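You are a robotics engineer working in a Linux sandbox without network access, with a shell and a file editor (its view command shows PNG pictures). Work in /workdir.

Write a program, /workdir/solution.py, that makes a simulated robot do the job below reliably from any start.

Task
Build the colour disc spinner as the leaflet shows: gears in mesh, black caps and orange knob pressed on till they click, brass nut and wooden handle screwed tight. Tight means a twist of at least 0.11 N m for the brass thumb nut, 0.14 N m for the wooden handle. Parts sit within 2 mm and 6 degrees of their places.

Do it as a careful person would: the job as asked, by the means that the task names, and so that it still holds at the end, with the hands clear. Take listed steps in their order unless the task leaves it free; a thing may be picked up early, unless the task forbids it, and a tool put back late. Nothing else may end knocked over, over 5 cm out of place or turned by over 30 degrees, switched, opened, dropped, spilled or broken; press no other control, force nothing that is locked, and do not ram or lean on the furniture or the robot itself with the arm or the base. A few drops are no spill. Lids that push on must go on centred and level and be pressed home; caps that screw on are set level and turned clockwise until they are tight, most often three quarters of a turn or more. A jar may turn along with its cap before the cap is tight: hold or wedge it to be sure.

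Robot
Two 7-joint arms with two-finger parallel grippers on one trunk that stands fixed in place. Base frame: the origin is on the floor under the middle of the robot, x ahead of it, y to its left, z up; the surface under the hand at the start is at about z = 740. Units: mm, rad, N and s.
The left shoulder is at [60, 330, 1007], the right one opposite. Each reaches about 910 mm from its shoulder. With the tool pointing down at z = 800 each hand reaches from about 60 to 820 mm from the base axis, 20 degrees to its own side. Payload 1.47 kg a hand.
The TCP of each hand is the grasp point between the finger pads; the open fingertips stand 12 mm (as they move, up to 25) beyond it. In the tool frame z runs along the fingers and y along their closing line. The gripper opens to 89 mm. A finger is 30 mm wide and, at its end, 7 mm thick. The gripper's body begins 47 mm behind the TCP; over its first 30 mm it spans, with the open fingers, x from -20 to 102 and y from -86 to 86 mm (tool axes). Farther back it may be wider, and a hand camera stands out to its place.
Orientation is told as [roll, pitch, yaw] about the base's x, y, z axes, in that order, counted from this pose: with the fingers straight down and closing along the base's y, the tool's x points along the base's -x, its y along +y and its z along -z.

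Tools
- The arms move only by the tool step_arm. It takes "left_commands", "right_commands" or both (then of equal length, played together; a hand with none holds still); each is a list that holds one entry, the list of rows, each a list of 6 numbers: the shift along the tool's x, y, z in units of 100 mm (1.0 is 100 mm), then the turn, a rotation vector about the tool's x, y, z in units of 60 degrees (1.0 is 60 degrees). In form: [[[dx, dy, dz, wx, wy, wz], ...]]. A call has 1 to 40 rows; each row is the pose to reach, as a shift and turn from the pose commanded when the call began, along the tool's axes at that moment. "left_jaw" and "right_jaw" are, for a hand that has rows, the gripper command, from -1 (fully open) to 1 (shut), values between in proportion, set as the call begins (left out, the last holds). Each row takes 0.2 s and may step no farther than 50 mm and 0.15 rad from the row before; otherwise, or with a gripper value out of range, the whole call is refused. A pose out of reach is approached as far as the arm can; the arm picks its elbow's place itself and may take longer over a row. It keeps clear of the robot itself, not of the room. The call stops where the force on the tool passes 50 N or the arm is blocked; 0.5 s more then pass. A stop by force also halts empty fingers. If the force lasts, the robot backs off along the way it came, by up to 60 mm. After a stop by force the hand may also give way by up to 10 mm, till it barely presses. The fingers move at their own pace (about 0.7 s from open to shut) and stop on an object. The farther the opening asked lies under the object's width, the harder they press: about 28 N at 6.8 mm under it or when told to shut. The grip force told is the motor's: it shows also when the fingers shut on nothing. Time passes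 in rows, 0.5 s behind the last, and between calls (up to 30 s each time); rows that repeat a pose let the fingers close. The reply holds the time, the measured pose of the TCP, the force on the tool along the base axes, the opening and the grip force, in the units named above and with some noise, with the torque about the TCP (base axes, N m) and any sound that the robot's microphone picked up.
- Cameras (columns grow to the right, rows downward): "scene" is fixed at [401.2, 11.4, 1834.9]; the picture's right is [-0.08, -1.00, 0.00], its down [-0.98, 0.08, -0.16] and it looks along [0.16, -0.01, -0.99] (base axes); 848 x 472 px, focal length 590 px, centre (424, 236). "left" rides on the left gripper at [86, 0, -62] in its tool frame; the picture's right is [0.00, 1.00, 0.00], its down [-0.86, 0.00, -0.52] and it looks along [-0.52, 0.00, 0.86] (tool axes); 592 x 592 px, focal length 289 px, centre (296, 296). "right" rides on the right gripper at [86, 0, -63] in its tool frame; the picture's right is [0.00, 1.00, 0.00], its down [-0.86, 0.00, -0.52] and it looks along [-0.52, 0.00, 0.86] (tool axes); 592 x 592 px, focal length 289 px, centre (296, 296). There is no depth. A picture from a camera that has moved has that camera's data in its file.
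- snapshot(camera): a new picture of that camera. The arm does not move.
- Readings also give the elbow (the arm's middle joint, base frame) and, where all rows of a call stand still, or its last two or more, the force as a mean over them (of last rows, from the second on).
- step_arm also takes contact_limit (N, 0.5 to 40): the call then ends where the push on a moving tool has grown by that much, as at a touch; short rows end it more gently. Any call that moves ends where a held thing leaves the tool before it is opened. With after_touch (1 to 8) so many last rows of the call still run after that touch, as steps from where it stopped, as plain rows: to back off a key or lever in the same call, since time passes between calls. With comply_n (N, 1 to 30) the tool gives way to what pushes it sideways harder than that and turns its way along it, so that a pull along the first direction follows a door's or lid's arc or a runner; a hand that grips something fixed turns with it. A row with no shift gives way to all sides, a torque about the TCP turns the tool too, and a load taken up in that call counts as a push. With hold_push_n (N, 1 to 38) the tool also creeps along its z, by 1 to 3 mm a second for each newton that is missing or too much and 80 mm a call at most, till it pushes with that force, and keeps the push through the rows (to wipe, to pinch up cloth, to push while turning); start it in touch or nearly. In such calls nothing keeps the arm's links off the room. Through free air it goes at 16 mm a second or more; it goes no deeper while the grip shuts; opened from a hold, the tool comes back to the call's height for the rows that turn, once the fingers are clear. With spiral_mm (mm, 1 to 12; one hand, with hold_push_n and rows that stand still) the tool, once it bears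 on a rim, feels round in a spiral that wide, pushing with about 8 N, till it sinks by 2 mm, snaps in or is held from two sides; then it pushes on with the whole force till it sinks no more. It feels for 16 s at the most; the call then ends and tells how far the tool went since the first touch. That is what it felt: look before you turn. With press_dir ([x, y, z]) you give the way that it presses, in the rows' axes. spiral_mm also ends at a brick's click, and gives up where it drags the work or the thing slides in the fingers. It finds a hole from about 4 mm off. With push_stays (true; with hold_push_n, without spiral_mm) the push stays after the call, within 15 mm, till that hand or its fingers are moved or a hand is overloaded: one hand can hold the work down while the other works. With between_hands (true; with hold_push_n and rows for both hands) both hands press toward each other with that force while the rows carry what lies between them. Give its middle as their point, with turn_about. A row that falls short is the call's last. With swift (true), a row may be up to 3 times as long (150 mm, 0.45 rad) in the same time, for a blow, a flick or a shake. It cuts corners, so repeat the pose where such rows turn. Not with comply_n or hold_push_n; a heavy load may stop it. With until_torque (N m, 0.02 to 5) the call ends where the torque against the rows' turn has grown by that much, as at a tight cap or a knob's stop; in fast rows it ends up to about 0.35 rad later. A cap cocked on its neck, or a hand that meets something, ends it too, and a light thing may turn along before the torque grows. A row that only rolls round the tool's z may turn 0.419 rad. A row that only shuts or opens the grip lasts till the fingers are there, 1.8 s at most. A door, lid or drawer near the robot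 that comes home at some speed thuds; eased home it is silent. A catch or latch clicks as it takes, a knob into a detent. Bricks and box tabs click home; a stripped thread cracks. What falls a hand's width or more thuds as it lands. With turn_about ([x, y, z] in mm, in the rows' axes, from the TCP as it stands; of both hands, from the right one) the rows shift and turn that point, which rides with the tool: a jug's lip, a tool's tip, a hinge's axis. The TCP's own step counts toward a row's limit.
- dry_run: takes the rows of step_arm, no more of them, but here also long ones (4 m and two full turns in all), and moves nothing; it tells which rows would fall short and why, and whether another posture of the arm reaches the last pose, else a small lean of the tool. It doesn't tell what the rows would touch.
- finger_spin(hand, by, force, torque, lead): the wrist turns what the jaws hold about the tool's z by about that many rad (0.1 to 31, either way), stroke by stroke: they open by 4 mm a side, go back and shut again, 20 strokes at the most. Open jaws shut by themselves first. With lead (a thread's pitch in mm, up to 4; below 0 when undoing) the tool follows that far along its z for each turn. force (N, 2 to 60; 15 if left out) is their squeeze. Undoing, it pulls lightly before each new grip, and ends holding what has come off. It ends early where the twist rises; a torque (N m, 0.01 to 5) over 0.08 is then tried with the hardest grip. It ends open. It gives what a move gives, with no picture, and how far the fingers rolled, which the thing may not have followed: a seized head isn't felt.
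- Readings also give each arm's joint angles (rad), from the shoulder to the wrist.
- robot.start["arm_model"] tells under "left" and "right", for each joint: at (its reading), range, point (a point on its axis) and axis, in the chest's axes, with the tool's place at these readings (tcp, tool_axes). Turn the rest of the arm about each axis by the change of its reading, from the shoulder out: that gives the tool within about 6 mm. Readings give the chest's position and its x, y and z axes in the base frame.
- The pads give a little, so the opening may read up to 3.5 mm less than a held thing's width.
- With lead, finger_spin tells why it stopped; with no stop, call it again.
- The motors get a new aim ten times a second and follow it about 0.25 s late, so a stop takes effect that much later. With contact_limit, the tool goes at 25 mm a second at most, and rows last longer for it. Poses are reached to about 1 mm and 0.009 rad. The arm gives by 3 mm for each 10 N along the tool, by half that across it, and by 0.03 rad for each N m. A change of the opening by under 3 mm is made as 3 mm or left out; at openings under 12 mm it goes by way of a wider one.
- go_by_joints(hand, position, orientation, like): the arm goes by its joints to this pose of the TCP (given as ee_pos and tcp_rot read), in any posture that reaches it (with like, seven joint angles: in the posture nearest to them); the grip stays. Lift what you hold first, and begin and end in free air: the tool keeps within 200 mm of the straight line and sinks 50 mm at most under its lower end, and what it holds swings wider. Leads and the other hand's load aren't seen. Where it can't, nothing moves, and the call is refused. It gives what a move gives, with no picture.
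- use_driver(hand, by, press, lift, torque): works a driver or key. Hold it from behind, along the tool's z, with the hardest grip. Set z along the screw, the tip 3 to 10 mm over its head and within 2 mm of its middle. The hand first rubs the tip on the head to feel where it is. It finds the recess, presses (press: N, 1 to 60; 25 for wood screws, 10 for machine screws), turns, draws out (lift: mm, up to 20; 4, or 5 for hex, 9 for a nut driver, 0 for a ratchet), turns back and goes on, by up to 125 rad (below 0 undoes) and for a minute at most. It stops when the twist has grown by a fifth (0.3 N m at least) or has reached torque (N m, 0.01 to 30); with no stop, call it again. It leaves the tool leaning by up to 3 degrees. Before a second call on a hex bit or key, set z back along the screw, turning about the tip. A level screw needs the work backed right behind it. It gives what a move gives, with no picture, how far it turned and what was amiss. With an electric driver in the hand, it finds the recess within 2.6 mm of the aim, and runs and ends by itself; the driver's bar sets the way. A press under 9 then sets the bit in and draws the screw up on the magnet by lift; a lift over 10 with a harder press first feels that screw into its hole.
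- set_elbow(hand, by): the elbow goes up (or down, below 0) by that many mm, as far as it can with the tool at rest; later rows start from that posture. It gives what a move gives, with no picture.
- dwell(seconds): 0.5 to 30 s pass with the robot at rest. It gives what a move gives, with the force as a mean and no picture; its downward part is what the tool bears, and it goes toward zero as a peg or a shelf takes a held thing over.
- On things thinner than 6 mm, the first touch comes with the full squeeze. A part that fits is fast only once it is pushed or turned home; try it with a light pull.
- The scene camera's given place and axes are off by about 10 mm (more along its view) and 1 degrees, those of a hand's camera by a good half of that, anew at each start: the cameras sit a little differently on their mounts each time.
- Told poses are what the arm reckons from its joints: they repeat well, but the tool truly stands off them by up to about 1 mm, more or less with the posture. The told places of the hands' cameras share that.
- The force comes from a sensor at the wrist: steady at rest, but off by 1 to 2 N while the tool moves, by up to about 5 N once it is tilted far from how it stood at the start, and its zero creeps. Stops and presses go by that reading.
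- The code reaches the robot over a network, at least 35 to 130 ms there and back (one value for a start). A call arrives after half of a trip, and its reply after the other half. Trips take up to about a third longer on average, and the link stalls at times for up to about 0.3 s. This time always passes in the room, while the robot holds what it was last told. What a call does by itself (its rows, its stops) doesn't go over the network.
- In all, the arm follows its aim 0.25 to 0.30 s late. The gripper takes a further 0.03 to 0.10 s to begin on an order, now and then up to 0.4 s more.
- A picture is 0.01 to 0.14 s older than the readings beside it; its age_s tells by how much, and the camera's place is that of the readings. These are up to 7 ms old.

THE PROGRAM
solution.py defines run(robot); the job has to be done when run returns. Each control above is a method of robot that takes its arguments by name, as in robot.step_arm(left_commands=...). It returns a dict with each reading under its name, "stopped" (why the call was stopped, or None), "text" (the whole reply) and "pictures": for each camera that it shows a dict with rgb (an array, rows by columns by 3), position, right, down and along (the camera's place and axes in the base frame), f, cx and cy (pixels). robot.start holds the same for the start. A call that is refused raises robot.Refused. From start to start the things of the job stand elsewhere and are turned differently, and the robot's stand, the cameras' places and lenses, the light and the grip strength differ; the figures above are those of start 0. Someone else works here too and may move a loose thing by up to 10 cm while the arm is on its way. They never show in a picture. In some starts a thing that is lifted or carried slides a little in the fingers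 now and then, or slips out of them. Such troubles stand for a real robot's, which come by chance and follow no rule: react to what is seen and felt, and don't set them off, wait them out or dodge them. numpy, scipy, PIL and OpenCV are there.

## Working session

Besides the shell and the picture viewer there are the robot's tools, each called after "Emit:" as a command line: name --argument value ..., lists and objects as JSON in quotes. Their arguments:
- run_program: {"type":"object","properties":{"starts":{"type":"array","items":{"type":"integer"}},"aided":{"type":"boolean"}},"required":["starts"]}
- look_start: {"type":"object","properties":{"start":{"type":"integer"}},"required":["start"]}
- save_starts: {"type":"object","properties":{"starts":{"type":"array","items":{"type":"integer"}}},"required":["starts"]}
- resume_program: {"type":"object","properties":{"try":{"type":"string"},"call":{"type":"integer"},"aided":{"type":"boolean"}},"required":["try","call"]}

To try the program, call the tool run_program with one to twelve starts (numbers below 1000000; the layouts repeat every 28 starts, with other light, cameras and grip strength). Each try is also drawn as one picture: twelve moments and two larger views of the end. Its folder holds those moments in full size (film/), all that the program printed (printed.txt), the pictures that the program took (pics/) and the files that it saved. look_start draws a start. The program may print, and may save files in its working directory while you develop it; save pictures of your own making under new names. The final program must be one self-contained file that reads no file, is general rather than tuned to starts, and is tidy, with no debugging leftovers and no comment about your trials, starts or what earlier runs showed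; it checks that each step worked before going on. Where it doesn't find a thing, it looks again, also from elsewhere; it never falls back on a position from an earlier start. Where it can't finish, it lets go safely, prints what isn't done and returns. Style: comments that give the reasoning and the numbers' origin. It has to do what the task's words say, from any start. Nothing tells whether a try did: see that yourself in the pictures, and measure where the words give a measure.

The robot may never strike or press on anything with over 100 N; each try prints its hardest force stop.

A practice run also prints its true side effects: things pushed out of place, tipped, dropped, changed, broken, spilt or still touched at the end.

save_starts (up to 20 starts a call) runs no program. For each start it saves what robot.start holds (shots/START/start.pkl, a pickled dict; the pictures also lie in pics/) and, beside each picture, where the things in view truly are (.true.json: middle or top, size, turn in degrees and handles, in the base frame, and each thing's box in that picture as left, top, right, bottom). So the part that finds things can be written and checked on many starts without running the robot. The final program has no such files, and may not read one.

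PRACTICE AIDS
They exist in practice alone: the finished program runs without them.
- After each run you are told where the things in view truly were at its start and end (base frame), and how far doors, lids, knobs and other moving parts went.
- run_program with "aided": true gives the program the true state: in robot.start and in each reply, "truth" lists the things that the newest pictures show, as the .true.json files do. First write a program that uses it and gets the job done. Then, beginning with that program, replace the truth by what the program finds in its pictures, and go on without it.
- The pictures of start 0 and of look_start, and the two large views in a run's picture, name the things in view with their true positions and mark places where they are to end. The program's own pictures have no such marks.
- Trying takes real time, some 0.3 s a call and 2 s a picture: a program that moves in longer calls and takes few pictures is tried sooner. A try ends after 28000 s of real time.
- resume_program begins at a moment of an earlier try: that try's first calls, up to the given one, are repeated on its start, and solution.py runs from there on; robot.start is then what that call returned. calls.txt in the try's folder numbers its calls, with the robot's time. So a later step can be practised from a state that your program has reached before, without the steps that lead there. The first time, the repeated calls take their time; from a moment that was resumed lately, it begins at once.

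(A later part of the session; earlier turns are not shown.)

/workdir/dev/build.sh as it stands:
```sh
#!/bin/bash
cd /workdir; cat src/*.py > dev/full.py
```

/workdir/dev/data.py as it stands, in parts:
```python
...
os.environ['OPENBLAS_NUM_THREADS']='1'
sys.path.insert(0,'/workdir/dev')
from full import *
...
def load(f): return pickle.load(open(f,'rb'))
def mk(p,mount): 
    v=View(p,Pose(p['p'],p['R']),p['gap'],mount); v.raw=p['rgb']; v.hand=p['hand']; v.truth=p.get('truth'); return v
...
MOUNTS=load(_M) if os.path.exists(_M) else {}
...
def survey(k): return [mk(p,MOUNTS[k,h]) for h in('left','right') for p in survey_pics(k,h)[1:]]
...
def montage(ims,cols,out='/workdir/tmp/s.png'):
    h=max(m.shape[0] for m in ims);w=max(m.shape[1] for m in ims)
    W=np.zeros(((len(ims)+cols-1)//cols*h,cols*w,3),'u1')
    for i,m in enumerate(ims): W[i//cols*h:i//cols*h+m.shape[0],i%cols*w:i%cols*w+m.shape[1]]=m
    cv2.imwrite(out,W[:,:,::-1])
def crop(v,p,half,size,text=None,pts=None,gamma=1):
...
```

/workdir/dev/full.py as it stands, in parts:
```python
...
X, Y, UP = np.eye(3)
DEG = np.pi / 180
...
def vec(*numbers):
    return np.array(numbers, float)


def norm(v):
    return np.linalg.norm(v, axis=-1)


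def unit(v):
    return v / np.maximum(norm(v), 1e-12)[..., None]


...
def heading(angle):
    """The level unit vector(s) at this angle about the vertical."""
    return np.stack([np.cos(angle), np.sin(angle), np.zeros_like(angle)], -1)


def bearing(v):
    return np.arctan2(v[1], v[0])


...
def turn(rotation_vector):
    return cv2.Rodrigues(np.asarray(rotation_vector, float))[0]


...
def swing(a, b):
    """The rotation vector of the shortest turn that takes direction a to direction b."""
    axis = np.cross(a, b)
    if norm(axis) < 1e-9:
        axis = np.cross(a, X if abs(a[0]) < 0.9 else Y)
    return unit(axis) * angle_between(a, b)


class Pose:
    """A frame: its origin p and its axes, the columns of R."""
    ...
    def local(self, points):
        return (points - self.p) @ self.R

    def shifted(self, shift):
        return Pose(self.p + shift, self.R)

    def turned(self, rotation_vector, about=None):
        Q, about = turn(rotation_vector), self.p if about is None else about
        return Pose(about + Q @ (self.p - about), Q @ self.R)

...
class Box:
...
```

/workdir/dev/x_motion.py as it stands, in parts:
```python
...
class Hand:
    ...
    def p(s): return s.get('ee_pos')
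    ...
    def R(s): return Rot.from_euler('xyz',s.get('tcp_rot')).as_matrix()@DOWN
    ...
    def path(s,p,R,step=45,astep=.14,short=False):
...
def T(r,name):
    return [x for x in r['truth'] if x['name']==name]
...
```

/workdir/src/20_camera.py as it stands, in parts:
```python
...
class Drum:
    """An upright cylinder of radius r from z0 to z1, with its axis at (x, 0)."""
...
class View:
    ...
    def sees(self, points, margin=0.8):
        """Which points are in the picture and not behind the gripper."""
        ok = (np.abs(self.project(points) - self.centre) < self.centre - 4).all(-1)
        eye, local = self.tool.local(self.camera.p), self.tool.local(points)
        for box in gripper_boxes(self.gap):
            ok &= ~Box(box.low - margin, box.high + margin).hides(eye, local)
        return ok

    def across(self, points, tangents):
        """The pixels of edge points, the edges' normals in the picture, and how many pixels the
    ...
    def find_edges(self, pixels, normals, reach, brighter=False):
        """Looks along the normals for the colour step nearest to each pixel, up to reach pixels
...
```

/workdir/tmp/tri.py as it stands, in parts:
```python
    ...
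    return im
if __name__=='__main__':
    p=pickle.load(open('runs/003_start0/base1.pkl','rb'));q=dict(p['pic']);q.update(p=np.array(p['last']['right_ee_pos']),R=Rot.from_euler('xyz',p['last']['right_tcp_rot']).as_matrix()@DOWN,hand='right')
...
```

View /workdir/tmp/s.png

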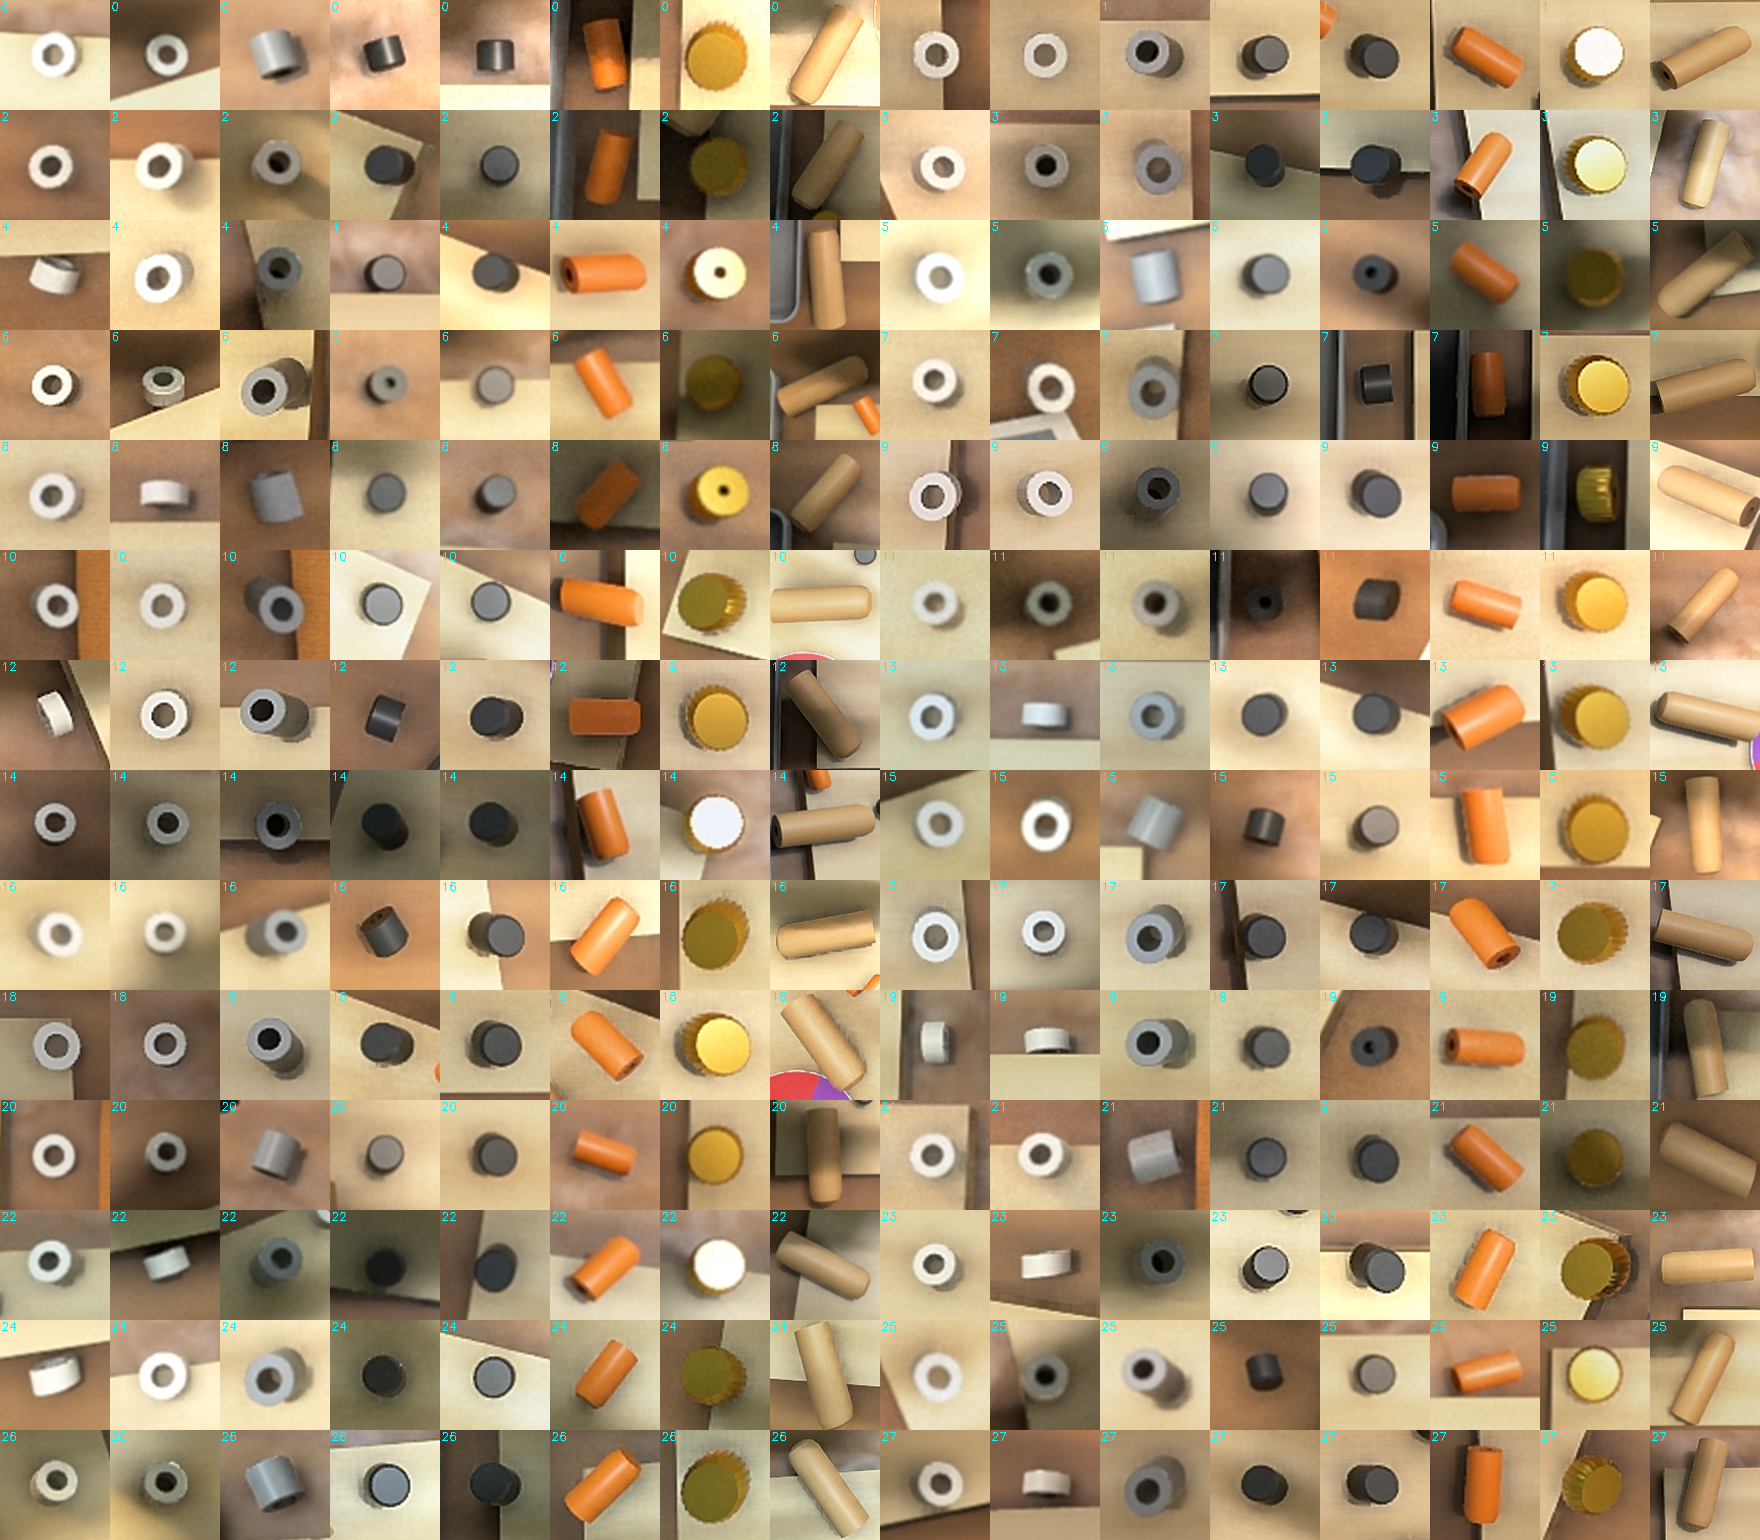

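```bash
cd /workdir; cat > src/30_shapes.py <<'EOF'


# ---------------------------------------------------------------------------------------------
# The kit's shapes, and fitting their edges to pictures
# ---------------------------------------------------------------------------------------------

def circle(r, z, x=0.0, spacing=1.6):
    """Points and tangents (rows of 6) along a level circle."""
    a = np.linspace(0, 2 * np.pi, int(np.clip(2 * np.pi * r / spacing, 20, 120)), endpoint=False)
    return np.c_[r * heading(a) + vec(x, 0, z), heading(a + np.pi / 2)]


def line(a, b, spacing=1.6):
    """Points and tangents along a straight edge, short of its corners."""
    a, b = np.array(a, float), np.array(b, float)
    count = max(1, int(norm(b - a) / spacing))
    t = (np.arange(count)[:, None] + 1) / (count + 1)
    return np.c_[a + (b - a) * t, np.tile(unit(b - a), (count, 1))]


def rectangle(x, y, z, spacing=1.6):
    corners = [(x, y, z), (-x, y, z), (-x, -y, z), (x, -y, z)]
    return np.vstack([line(corners[i - 1], corners[i], spacing) for i in range(4)])


def teeth(count, z, flank, phase=0.0):
    """The outline of a gear's face. flank: (radius, half width) from a tooth's root to its tip;
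    one tooth points along x (plus phase)."""
    root, half = flank[0]
    one = [line((r0, s * w0, z), (r1, s * w1, z), 1.3)
           for (r0, w0), (r1, w1) in zip(flank, flank[1:]) for s in (1, -1)]
    a = np.pi / count
    one.append(np.r_[np.hypot(root, half) * heading(a) + z * UP, heading(a + np.pi / 2)][None])
    one = np.vstack(one).reshape(-1, 2, 3)
    return np.vstack([(one @ turn(UP * (phase + 2 * a * k)).T).reshape(-1, 6)
                      for k in range(count)])


class Shape:
    """A rigid part in its own frame: z up as it sits in the spinner, the origin in the middle of
    its underside. drums give outlines that depend on the line of sight; blocks only hide."""

    def __init__(self, drums, creases, blocks=()):
        self.drums, self.creases, self.solids = drums, np.vstack(creases), [*drums, *blocks]

    def edges(self, pose, view, others=()):
        """The edge points and tangents, in the room, that this view shows. others: (shape, pose)
        of things that may stand in front."""
        eye = pose.local(view.camera.p)
        rows = [self.creases]
        for d in self.drums:
            away = np.hypot(eye[0] - d.x, eye[1])
            if away > d.r:
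                for s in (1, -1):
                    a = np.arctan2(eye[1], eye[0] - d.x) + s * np.arccos(d.r / away)
                    foot = d.r * heading(a) + vec(d.x, 0, 0)
                    rows.append(line(foot + d.z0 * UP, foot + d.z1 * UP,
                                     1.6 * norm(eye) / max(away, 0.2 * norm(eye))))
        rows = np.vstack(rows)
        rows = rows[~self.hides(eye, rows[:, :3])]
        points, tangents = pose @ rows[:, :3], rows[:, 3:] @ pose.R.T
        ok = view.sees(points)
        for shape, place in others:
            ok &= ~shape.hides(place.local(view.camera.p), place.local(points))
        return points[ok], tangents[ok]

    def hides(self, eye, points):
        return np.any([solid.hides(eye, points) for solid in self.solids], 0)

    def distance(self, points):
        return np.min([solid.distance(points) for solid in self.solids], 0)


class Fit:
    """A fitted pose; score is the share of the shape's edges that the pictures bear out."""

    def __init__(self, pose, score, count):
        self.pose, self.score, self.count = pose, score, count


def fit(shape, pose, views, spread, reaches=(3, 2, 1.5, 1), slack=0.5, others=(), frame=np.eye(3),
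        pivot=vec(0, 0, 0)):
    """Moves a shape till its edges lie on those in the pictures (robust Gauss-Newton).
    spread: how far the pose may be off, as 3 shifts and 3 turns about the shape's point pivot,
    along the axes of frame. slack: by how many pixels each picture may be off as a whole."""
    stiffness = 1 / np.r_[spread, np.full(2 * len(views), slack)] ** 2
    x = np.zeros(len(stiffness))
    for reach in (*reaches, None):
        rows, offsets, strengths = [], [], []
        for i, view in enumerate(views):
            points, tangents = shape.edges(pose, view, others)
            if len(points) < 5:
                continue
            pixels, normals, slope = view.across(points, tangents)
            offset, strength = view.find_edges(pixels + x[6 + 2 * i:8 + 2 * i], normals, reach or 1.5)
            J = np.zeros((len(points), len(x)))
            J[:, :6] = np.c_[slope @ frame, np.cross(points - pose @ pivot, slope) @ frame]
            J[:, 6 + 2 * i:8 + 2 * i] = normals
            rows.append(J), offsets.append(offset), strengths.append(strength)
        if not rows:
            return Fit(pose, 0.0, 0)
        J, offset = np.vstack(rows), np.concatenate(offsets)
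        clear = np.clip((np.concatenate(strengths) - 1.5) / 5, 0, 1)    # grain stays under 1.5
        if reach is None:
            return Fit(pose, float(np.mean(clear * np.exp(-(offset / 0.9) ** 2))), len(offset))
        d = np.zeros(len(x))
        for scale in (reach, reach / 2, reach / 3):
            # Neighbouring points err alike, so each counts as if it were good to a pixel only.
            w = clear / (1 + ((offset - J @ d) / scale) ** 2) ** 2
            d = np.linalg.solve(J.T @ (J * w[:, None]) + np.diag(stiffness),
                                J.T @ (w * offset) - stiffness * x)
        x += d
        pose = pose.turned(frame @ d[3:6], pose @ pivot).shifted(frame @ d[:3])
EOF
dev/build.sh
cat > tmp/dims.py <<'EOF'
import sys; sys.path.insert(0,'/workdir/dev')
from data import *
def fitdims(make,P,pose,views,spread,fixed=(),reaches=(3,2,2,1.5,1,1),slack=.5):
    keys=[k for k in P if k not in fixed];P=dict(P);P0=dict(P)
    st=1/np.r_[spread,np.full(2*len(views),slack),[3.]*len(keys)]**2;x=np.zeros(len(st));n0=6+2*len(views)
    for reach in reaches:
        Js=[];O=[];S=[]
        sh=make(P)
        for i,v in enumerate(views):
            pts,tg=sh.edges(pose,v);px,nr,sl=v.across(pts,tg);o,s=v.find_edges(px+x[6+2*i:8+2*i],nr,reach)
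            J=np.zeros((len(pts),len(x)));J[:,:6]=np.c_[sl,np.cross(pts-pose.p,sl)];J[:,6+2*i:8+2*i]=nr
            from scipy.spatial import cKDTree
            for j,k in enumerate(keys):
                q,_=make({**P,k:P[k]+.003}).edges(pose,v);dd,ix=cKDTree(q).query(pts)
                J[:,n0+j]=np.where(dd<.1,((q[ix]-pts)*sl).sum(1)/.003,0)
            Js.append(J);O.append(o);S.append(s)
        J=np.vstack(Js);o=np.concatenate(O);c=np.clip((np.concatenate(S)-1.5)/5,0,1);d=0*x
        for sc in(reach,reach/2,reach/3):
            w=c/(1+((o-J@d)/sc)**2)**2;H=J.T@(J*w[:,None])+np.diag(st);d=np.linalg.solve(H,J.T@(w*o)-st*x)
        x+=d;pose=pose.turned(d[3:6]).shifted(d[:3])
        for j,k in enumerate(keys):P[k]+=d[n0+j]
    sd=np.sqrt(np.diag(np.linalg.inv(H)))*.5
    print(' '.join(f'{k}={P[k]:.2f}({sd[n0+j]:.2f})' for j,k in enumerate(keys)),'pose',pose.p,round(pose.yaw/DEG,1),round(pose.tilt/DEG,1),'score',np.mean(c*np.exp(-(o/.9)**2)).round(2),x[6:n0])
    return P,pose
def cl(n,h,run='005_start0',k=0): return mk(load(f'/workdir/runs/{run}/{n}.pkl'),MOUNTS[k,h])
def show(sh,pose,views,half,size=440,c=None): return [crop(v,pose.p if c is None else c,half,size,pts=[(sh.edges(pose,v)[0],(255,0,255))],gamma=.8) for v in views]
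def fl(p,s=''): return [(p['rr'+s],p['wr'+s]),(p['rm'+s],p['wm'+s]),(p['rt'+s],p['wt'+s])]
if __name__=='__main__':
    ims=[]
    sp=[5,5,.01,1e-4,1e-4,.3]
    def yellow(p): return Shape([Drum(p['hub'],p['z2'],p['h'])],[circle(p['hub'],p['h']),circle(p['bore'],p['h']),teeth(24,p['z1'],fl(p)),teeth(12,p['z2'],fl(p,'2'),p['ph']*.05)],[Drum(18,p['z1'],p['z2']-1)])
    V=[cl(f'yellow{i}','left') for i in(0,1)]
    P=dict(hub=10,h=30,bore=5.3,z1=8,z2=20,rr=32.3,wr=2.5,rm=36,wm=2,rt=38.5,wt=1,rr2=14.3,wr2=2.2,rm2=18,wm2=2,rt2=20.5,wt2=1,ph=0)
    P,po=fitdims(yellow,P,Pose([758,203,756],turn(UP*-66*DEG)),V,sp,('rm','rm2','rt','rt2'));ims+=show(yellow(P),po,V,100,c=po.p+10*UP)
    def red(p): return Shape([Drum(p['hub'],p['z1'],p['h']),Drum(p['rp'],p['z1'],p['zp'],p['xp'])],[circle(p['hub'],p['h']),circle(p['bore'],p['h']),teeth(30,p['z1'],fl(p),p['ph']*.02),circle(p['rp'],p['zp'],p['xp'])])
    V=[cl(f'red{i}','left') for i in(0,1)]
    P=dict(hub=12,h=22,bore=5.3,z1=8,rr=41.3,wr=2.5,rm=45,wm=2,rt=47.5,wt=1,rp=3,zp=20,xp=34,ph=0)
    P,po=fitdims(red,P,Pose([705,328,756],turn(UP*175*DEG)),V,sp,('rm','rt'));ims+=show(red(P),po,V,110,c=po.p+10*UP)
    def green(p): return Shape([Drum(p['b'],p['z1'],p['z2'])],[circle(p['b'],p['z2']),circle(p['bore'],p['h']),teeth(12,p['z1'],fl(p),p['ph']*.05),rectangle(p['sq'],p['sq'],p['h'])],[Box(vec(-7.5,-7.5,40),vec(7.5,7.5,61))])
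    V=[cl(f'green{i}','left') for i in(0,1)]
    t=[t for t in V[0].truth if 'green' in t['name']][0];print(t)
    P=dict(b=13,h=62,bore=5.3,z1=8,z2=48,sq=8,rr=14.3,wr=2.2,rm=18,wm=2,rt=20.3,wt=1,ph=0)
    P,po=fitdims(green,P,Pose(t['centre'][:2]+[756],turn(UP*t['yaw']*DEG)),V,sp,('rm','rt'));ims+=show(green(P),po,V,80,c=po.p+35*UP)
    def disc(p): return Shape([Drum(p['hub'],p['z1'],p['h'])],[circle(p['hub'],p['h']),circle(p['r'],p['z1']),rectangle(p['sq'],p['sq'],p['h'])])
    V=[cl(f'disc{i}','right') for i in(0,1)]
    P,po=fitdims(disc,dict(hub=16,h=14,z1=3,r=55,sq=8.5),Pose([720,-298,756],turn(UP*-90*DEG)),V,sp);ims+=show(disc(P),po,V,130,c=po.p+5*UP)
    montage(ims,4)
EOF
timeout 300 python3 tmp/dims.py
```

```text
hub=9.78(0.07) h=30.41(0.45) bore=4.92(0.06) z1=8.38(0.51) z2=20.26(0.47) rr=32.08(0.11) wr=2.75(0.07) wm=1.82(0.07) wt=0.66(0.10) rr2=13.83(0.25) wr2=1.56(0.12) wm2=2.76(0.09) wt2=5.15(0.14) ph=0.01(0.04) pose [757.94 203.21 756.  ] -66.0 0.0 score 0.91 [-0.07  0.06  0.05  0.09]
hub=11.66(0.07) h=20.90(0.46) bore=4.91(0.07) z1=8.68(0.49) rr=40.89(0.12) wr=2.61(0.06) wm=1.76(0.07) wt=0.44(0.12) rp=1.91(0.10) zp=18.74(0.72) xp=33.75(0.22) ph=-0.41(0.38) pose [705.2  327.98 756.  ] 175.5 0.0 score 0.86 [ 0.15  0.22  0.09 -0.24]
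{'name': 'green pinion', 'centre': [649.0, 213.0, 787.0], 'size': [40.0, 40.0, 62.0], 'yaw': 38.0, 'tilt': 0, 'foot_top_z': [756.0, 818.0]}
b=12.86(0.07) h=62.43(0.42) bore=5.14(0.06) z1=9.70(0.60) z2=48.00(0.48) sq=7.83(0.05) rr=13.93(0.38) wr=1.93(0.22) wm=2.90(0.18) wt=1.30(0.37) ph=-0.06(0.25) pose [649.04 212.56 756.  ] 38.3 0.0 score 0.68 [-0.04  0.26  0.18 -0.16]
hub=15.93(0.05) h=12.97(0.29) z1=2.51(0.32) r=53.70(0.12) sq=8.29(0.04) pose [ 719.13 -297.72  756.  ] -90.1 0.0 score 0.95 [-0.19  0.18 -0.13 -0.25]
```

View /workdir/tmp/s.png

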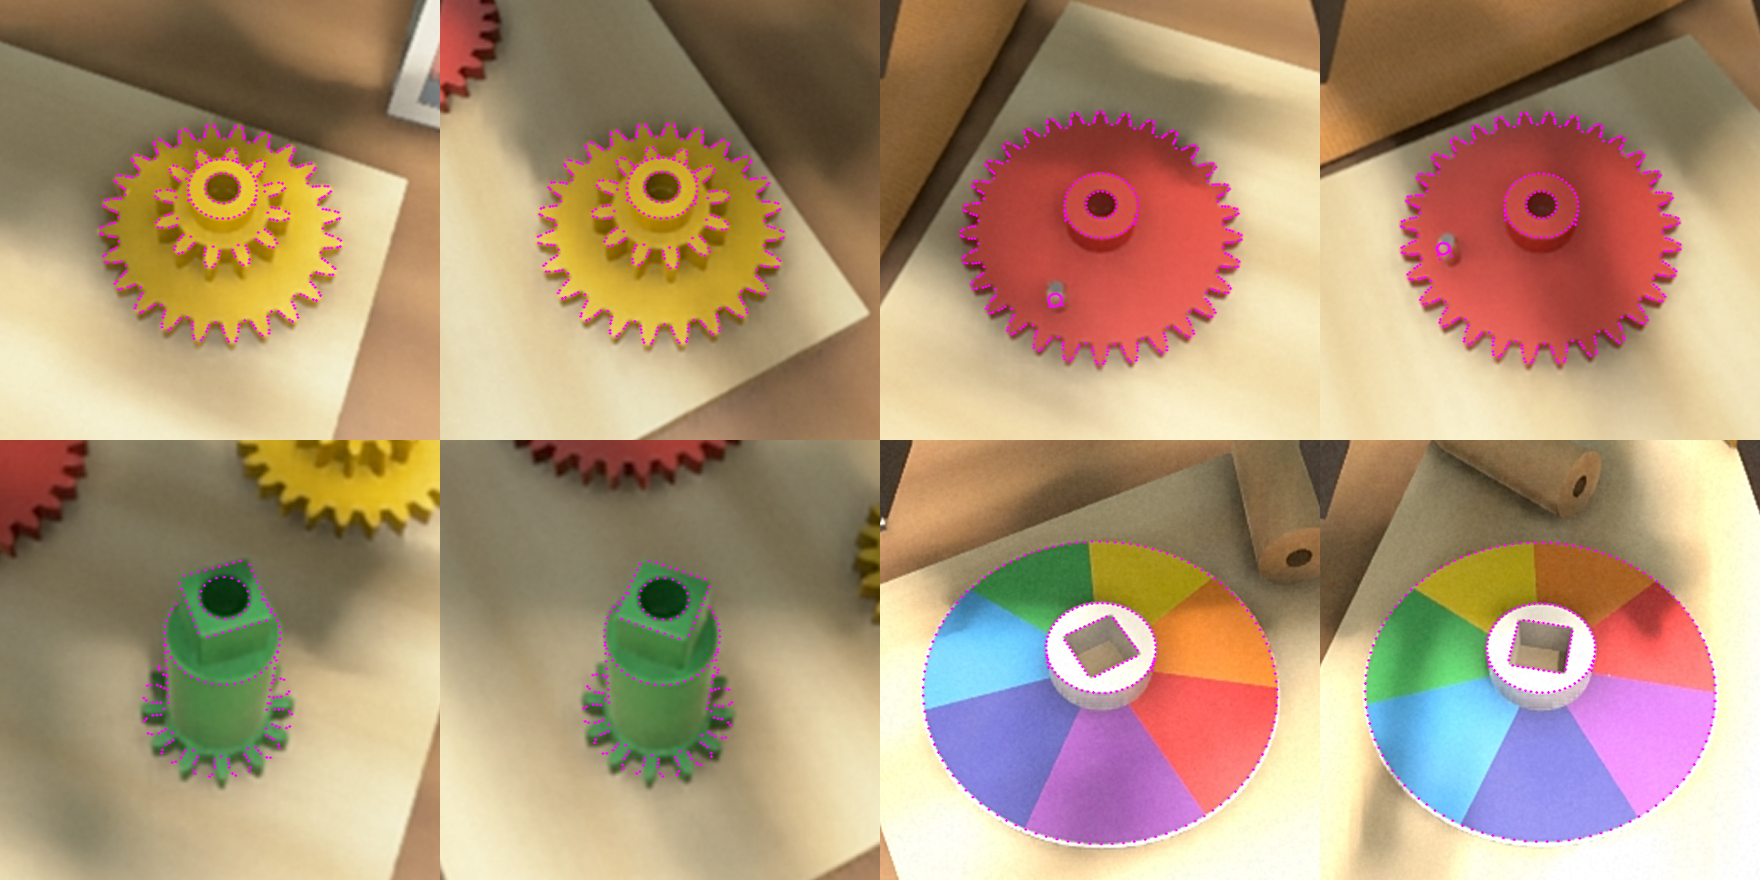

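```bash
cd /workdir; cat > tmp/dims2.py <<'EOF'
import sys; sys.path.insert(0,'/workdir/tmp')
from dims import *
ims=[]
sp=[5,5,.01,1e-4,1e-4,.3]
SV=survey(0)
def yellow(p): return Shape([Drum(p['hub'],p['z2'],p['h'])],[circle(p['hub'],p['h']),circle(p['bore'],p['h']),teeth(24,p['z1'],fl(p)),teeth(12,p['z2'],fl(p,'2'),np.pi/12+p['ph']*.05)],[Drum(18,p['z1'],p['z2']-1)])
V=[cl(f'yellow{i}','left') for i in(0,1)]
P=dict(hub=10,h=30,bore=5.3,z1=8,z2=20,rr=32.3,wr=2.5,rm=36,wm=2,rt=38.5,wt=1,rr2=14.3,wr2=2.2,rm2=18,wm2=2,rt2=20.5,wt2=1,ph=0)
P,po=fitdims(yellow,P,Pose([758,203,756],turn(UP*-66*DEG)),V+SV[1:3],sp,('rm','rm2','rt','rt2'));ims+=show(yellow(P),po,V[:1],100,c=po.p+10*UP)
def red(p): return Shape([Drum(p['hub'],p['z1'],p['h']),Drum(p['rp'],p['z1'],p['zp'],p['xp'])],[circle(p['hub'],p['h']),circle(p['bore'],p['h']),teeth(30,p['z1'],fl(p),p['ph']*.02)])
V=[cl(f'red{i}','left') for i in(0,1)]
P=dict(hub=12,h=22,bore=5.3,z1=8,rr=41.3,wr=2.5,rm=45,wm=2,rt=47.5,wt=1,rp=2.5,zp=18,xp=34,ph=0)
P,po=fitdims(red,P,Pose([705,328,756],turn(UP*175*DEG)),V+SV[0:3],sp,('rm','rt','zp'));ims+=[crop(V[1],po@vec(34,0,14),22,440,pts=[(po@vec([34,0,8],[34,0,18],[34,0,20],[34,0,22]),(0,255,255))])]
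def green(p): return Shape([Drum(p['b'],p['z1'],p['z2'])],[circle(p['b'],p['z2']),circle(p['bore'],p['h']),teeth(12,p['z1'],fl(p),np.pi/12+p['ph']*.05),rectangle(p['sq'],p['sq'],p['h'])],[Box(vec(-7.5,-7.5,40),vec(7.5,7.5,61))])
V=[cl(f'green{i}','left') for i in(0,1)]
P=dict(b=13,h=62,bore=5.3,z1=8,z2=48,sq=8,rr=14.3,wr=2.2,rm=18,wm=2,rt=20.5,wt=1,ph=0)
P,po=fitdims(green,P,Pose([649,213,756],turn(UP*38*DEG)),V+SV[0:4],sp,('rm','rt'));ims+=show(green(P),po,V[:1],80,c=po.p+35*UP)
def disc(p): return Shape([Drum(p['hub'],p['z1'],p['h'])],[circle(p['hub'],p['h']),circle(p['r'],p['z1']),rectangle(p['sq'],p['sq'],p['h'])])
V=[cl(f'disc{i}','right') for i in(0,1)]
P,po=fitdims(disc,dict(hub=16,h=14,z1=3,r=54,sq=8.5),Pose([720,-298,756],turn(UP*-90*DEG)),V+SV[6:8],sp)
def sp_(p): return Shape([Drum(p['r'],0,p['h'])],[circle(p['r'],p['h']),circle(p['r'],0),circle(p['bore'],p['h'])])
V=[cl(f'short{i}','left') for i in(0,1)];t=[t for t in V[0].truth if 'white' in t['name']][0];print(t)
P,po=fitdims(sp_,dict(r=10,h=10,bore=5.2),Pose(t['centre'][:2]+[t['foot_top_z'][0]]),V,sp);ims+=show(sp_(P),po,V[:1],35,c=po.p+5*UP)
def cy(p): return Shape([Drum(p['r'],0,p['h']-p['c'])],[circle(p['r'],0),circle(p['r'],p['h']-p['c']),circle(p['r']-p['d'],p['h']),circle(p['bore'],0)],[Drum(p['r']-p['d'],1,p['h'])])
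for n,c,yaw,P in(('handle',[751,-392,769],60,dict(r=13,h=75,c=4,d=3,bore=4)),('cap',[529,-362,749],-76,dict(r=9,h=14,c=1.5,d=1.5,bore=3)),('knob',[734,-466,748],103,dict(r=8,h=30,c=2,d=2,bore=2.5))):
    V=[cl(f'{n}{i}','right') for i in(0,1)];best=[]
    for a in np.arange(0,360,10)*DEG:
        ax=heading(a);po=Pose(c-ax*P['h']/2,turn(swing(UP,ax)));f=fit(cy(P),po,V,sp,pivot=UP*P['h']/2);best.append((f.score,f))
    f=max(best,key=lambda b:b[0])[1];print(n,yaw,bearing(f.pose.axis)/DEG,f.score)
    P,po=fitdims(cy,P,f.pose,V,sp,('h',));ims+=show(cy(P),po,V[:1],P['h']*1.3+10,c=np.array(c))
V=[cl(f'nut{i}','right') for i in(0,1)]
P,po=fitdims(cy,dict(r=13,h=15,c=1.5,d=1.5,bore=3),Pose([646,-437,756]),V,sp,('h',));ims+=show(cy(P),po,V[:1],45,c=po.p+7*UP)
montage(ims,4)
V=[cl(f'b{i}','right') for i in range(6)]
def base(p):
    dr=[];cr=[rectangle(p['L'],p['W'],22,4)]
    for i in '123':
        x=p['x'+i];dr+=[Drum(p['r'],22,p['s'+i],x),Drum(p['t'+i],p['s'+i],p['s'+i]+7,x)];cr+=[circle(p['r'],p['s'+i],x)]
    dr+=[Drum(p['rs'],22,p['hs'],p['xs'])];cr+=[circle(p['rs'],p['hs'],p['xs'])]
    return Shape(dr,cr)
P=dict(L=145,W=60,r=5,x1=-35,x2=28,x3=82,s1=64,s2=62.5,s3=95,t1=3,t2=3,t3=3,rs=4,hs=33,xs=-122)
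P,po=fitdims(base,P,Pose([371,0,740],turn(UP*90*DEG)),V,sp)
ims=[]
for i,x,z in((0,-122,28),(1,-35,66),(1,28,66),(2,82,98)):
    ims+=[crop(V[i],po@vec(x,0,z),35,440,pts=[(base(P).edges(po,V[i])[0],(255,0,255)),(po@vec(*[[x,0,zz] for zz in((32,34,36) if i==0 else(104,106) if i==2 else (72,74))]),(0,255,0))],gamma=.8),crop(V[i],po@vec(x,0,z),35,440,gamma=.8)]
montage(ims,4,'/workdir/tmp/s2.png')
EOF
timeout 500 python3 tmp/dims2.py
```

```text
hub=9.80(0.05) h=29.62(0.21) bore=4.88(0.05) z1=7.49(0.23) z2=19.43(0.22) rr=32.21(0.06) wr=2.75(0.07) wm=1.87(0.06) wt=0.80(0.07) rr2=14.20(0.08) wr2=2.07(0.10) wm2=2.02(0.08) wt2=0.74(0.11) ph=0.01(0.03) pose [758.01 203.47 756.  ] -65.9 0.0 score 0.88 [-0.4   0.43 -0.08  0.34 -0.4   0.15  0.45  0.59]
hub=11.86(0.05) h=19.46(0.20) bore=4.86(0.05) z1=7.19(0.20) rr=41.18(0.06) wr=2.64(0.05) wm=1.80(0.04) wt=0.70(0.06) rp=1.61(0.17) xp=33.67(0.20) ph=0.05(0.49) pose [705.24 328.34 756.  ] 175.1 0.0 score 0.83 [-0.35  0.97 -0.16  0.35 -0.36  0.83  0.17  0.27  0.58  0.21]
b=12.74(0.04) h=61.19(0.12) bore=5.13(0.04) z1=8.00(0.18) z2=46.50(0.16) sq=7.86(0.03) rr=14.13(0.09) wr=1.78(0.12) wm=1.87(0.10) wt=0.68(0.12) ph=0.21(0.17) pose [649.13 212.96 756.  ] 37.5 0.0 score 0.78 [-0.54  0.92  0.03  0.33 -0.4   0.37 -0.11 -0.06  0.2   0.43  0.5   0.25]
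hub=16.06(0.03) h=12.74(0.15) z1=2.28(0.17) r=53.86(0.05) sq=8.27(0.03) pose [ 719.43 -297.94  756.  ] -90.1 0.0 score 0.93 [-0.15 -0.17 -0.59 -0.41 -0.62 -0.61  0.66 -0.25]
{'name': 'short white spacer', 'centre': [597.0, 342.0, 761.0], 'size': [20.0, 19.0, 10.0], 'yaw': -60.0, 'tilt': 0, 'foot_top_z': [756.0, 766.0]}
r=9.87(0.06) h=9.87(0.30) bore=4.96(0.07) pose [596.95 342.06 756.  ] 0.0 0.0 score 0.85 [-0.07  0.13  0.12 -0.05]
handle 60 -30.374717602404644 0.5934723734555089
r=12.86(0.03) c=6.19(0.13) d=5.66(0.16) bore=4.07(0.09) pose [ 717.83 -373.06  769.  ] 59.7 90.0 score 0.71 [-0.14 -0.29  0.26  0.05]
cap -76 13.58937262929652 0.6887332342643431
r=8.56(0.06) c=1.30(0.09) d=1.47(0.19) bore=3.03(0.11) pose [ 520.9  -363.77  749.  ] -76.4 90.0 score 0.78 [-0.05 -0.11  0.09  0.01]
knob 103 9.624346902294455 0.4425489854806539
r=7.81(0.04) c=1.12(0.14) d=2.03(0.27) bore=3.22(0.17) pose [ 717.87 -468.91  748.  ] -76.5 90.0 score 0.68 [-0.07 -0.03  0.08 -0.06]
r=12.76(0.06) c=3.27(0.23) d=1.81(0.07) bore=3.00(1.50) pose [ 645.12 -436.62  756.  ] -0.0 0.0 score 0.64 [-0.28 -0.05  0.2  -0.23]
L=143.98(0.04) W=59.23(0.03) r=4.81(0.02) x1=-35.08(0.09) x2=28.12(0.06) x3=82.20(0.06) s1=63.33(0.13) s2=63.64(0.13) s3=95.71(0.09) t1=2.94(0.10) t2=2.77(0.04) t3=2.74(0.09) rs=3.87(0.06) hs=35.40(0.15) xs=-121.58(0.13) pose [370.68  -0.14 740.  ] 89.8 0.0 score 0.8 [ 0.31 -0.54  0.14 -0.46 -0.45 -0.56 -0.52 -0.87 -0.14 -0.39 -0.03 -0.76]
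```

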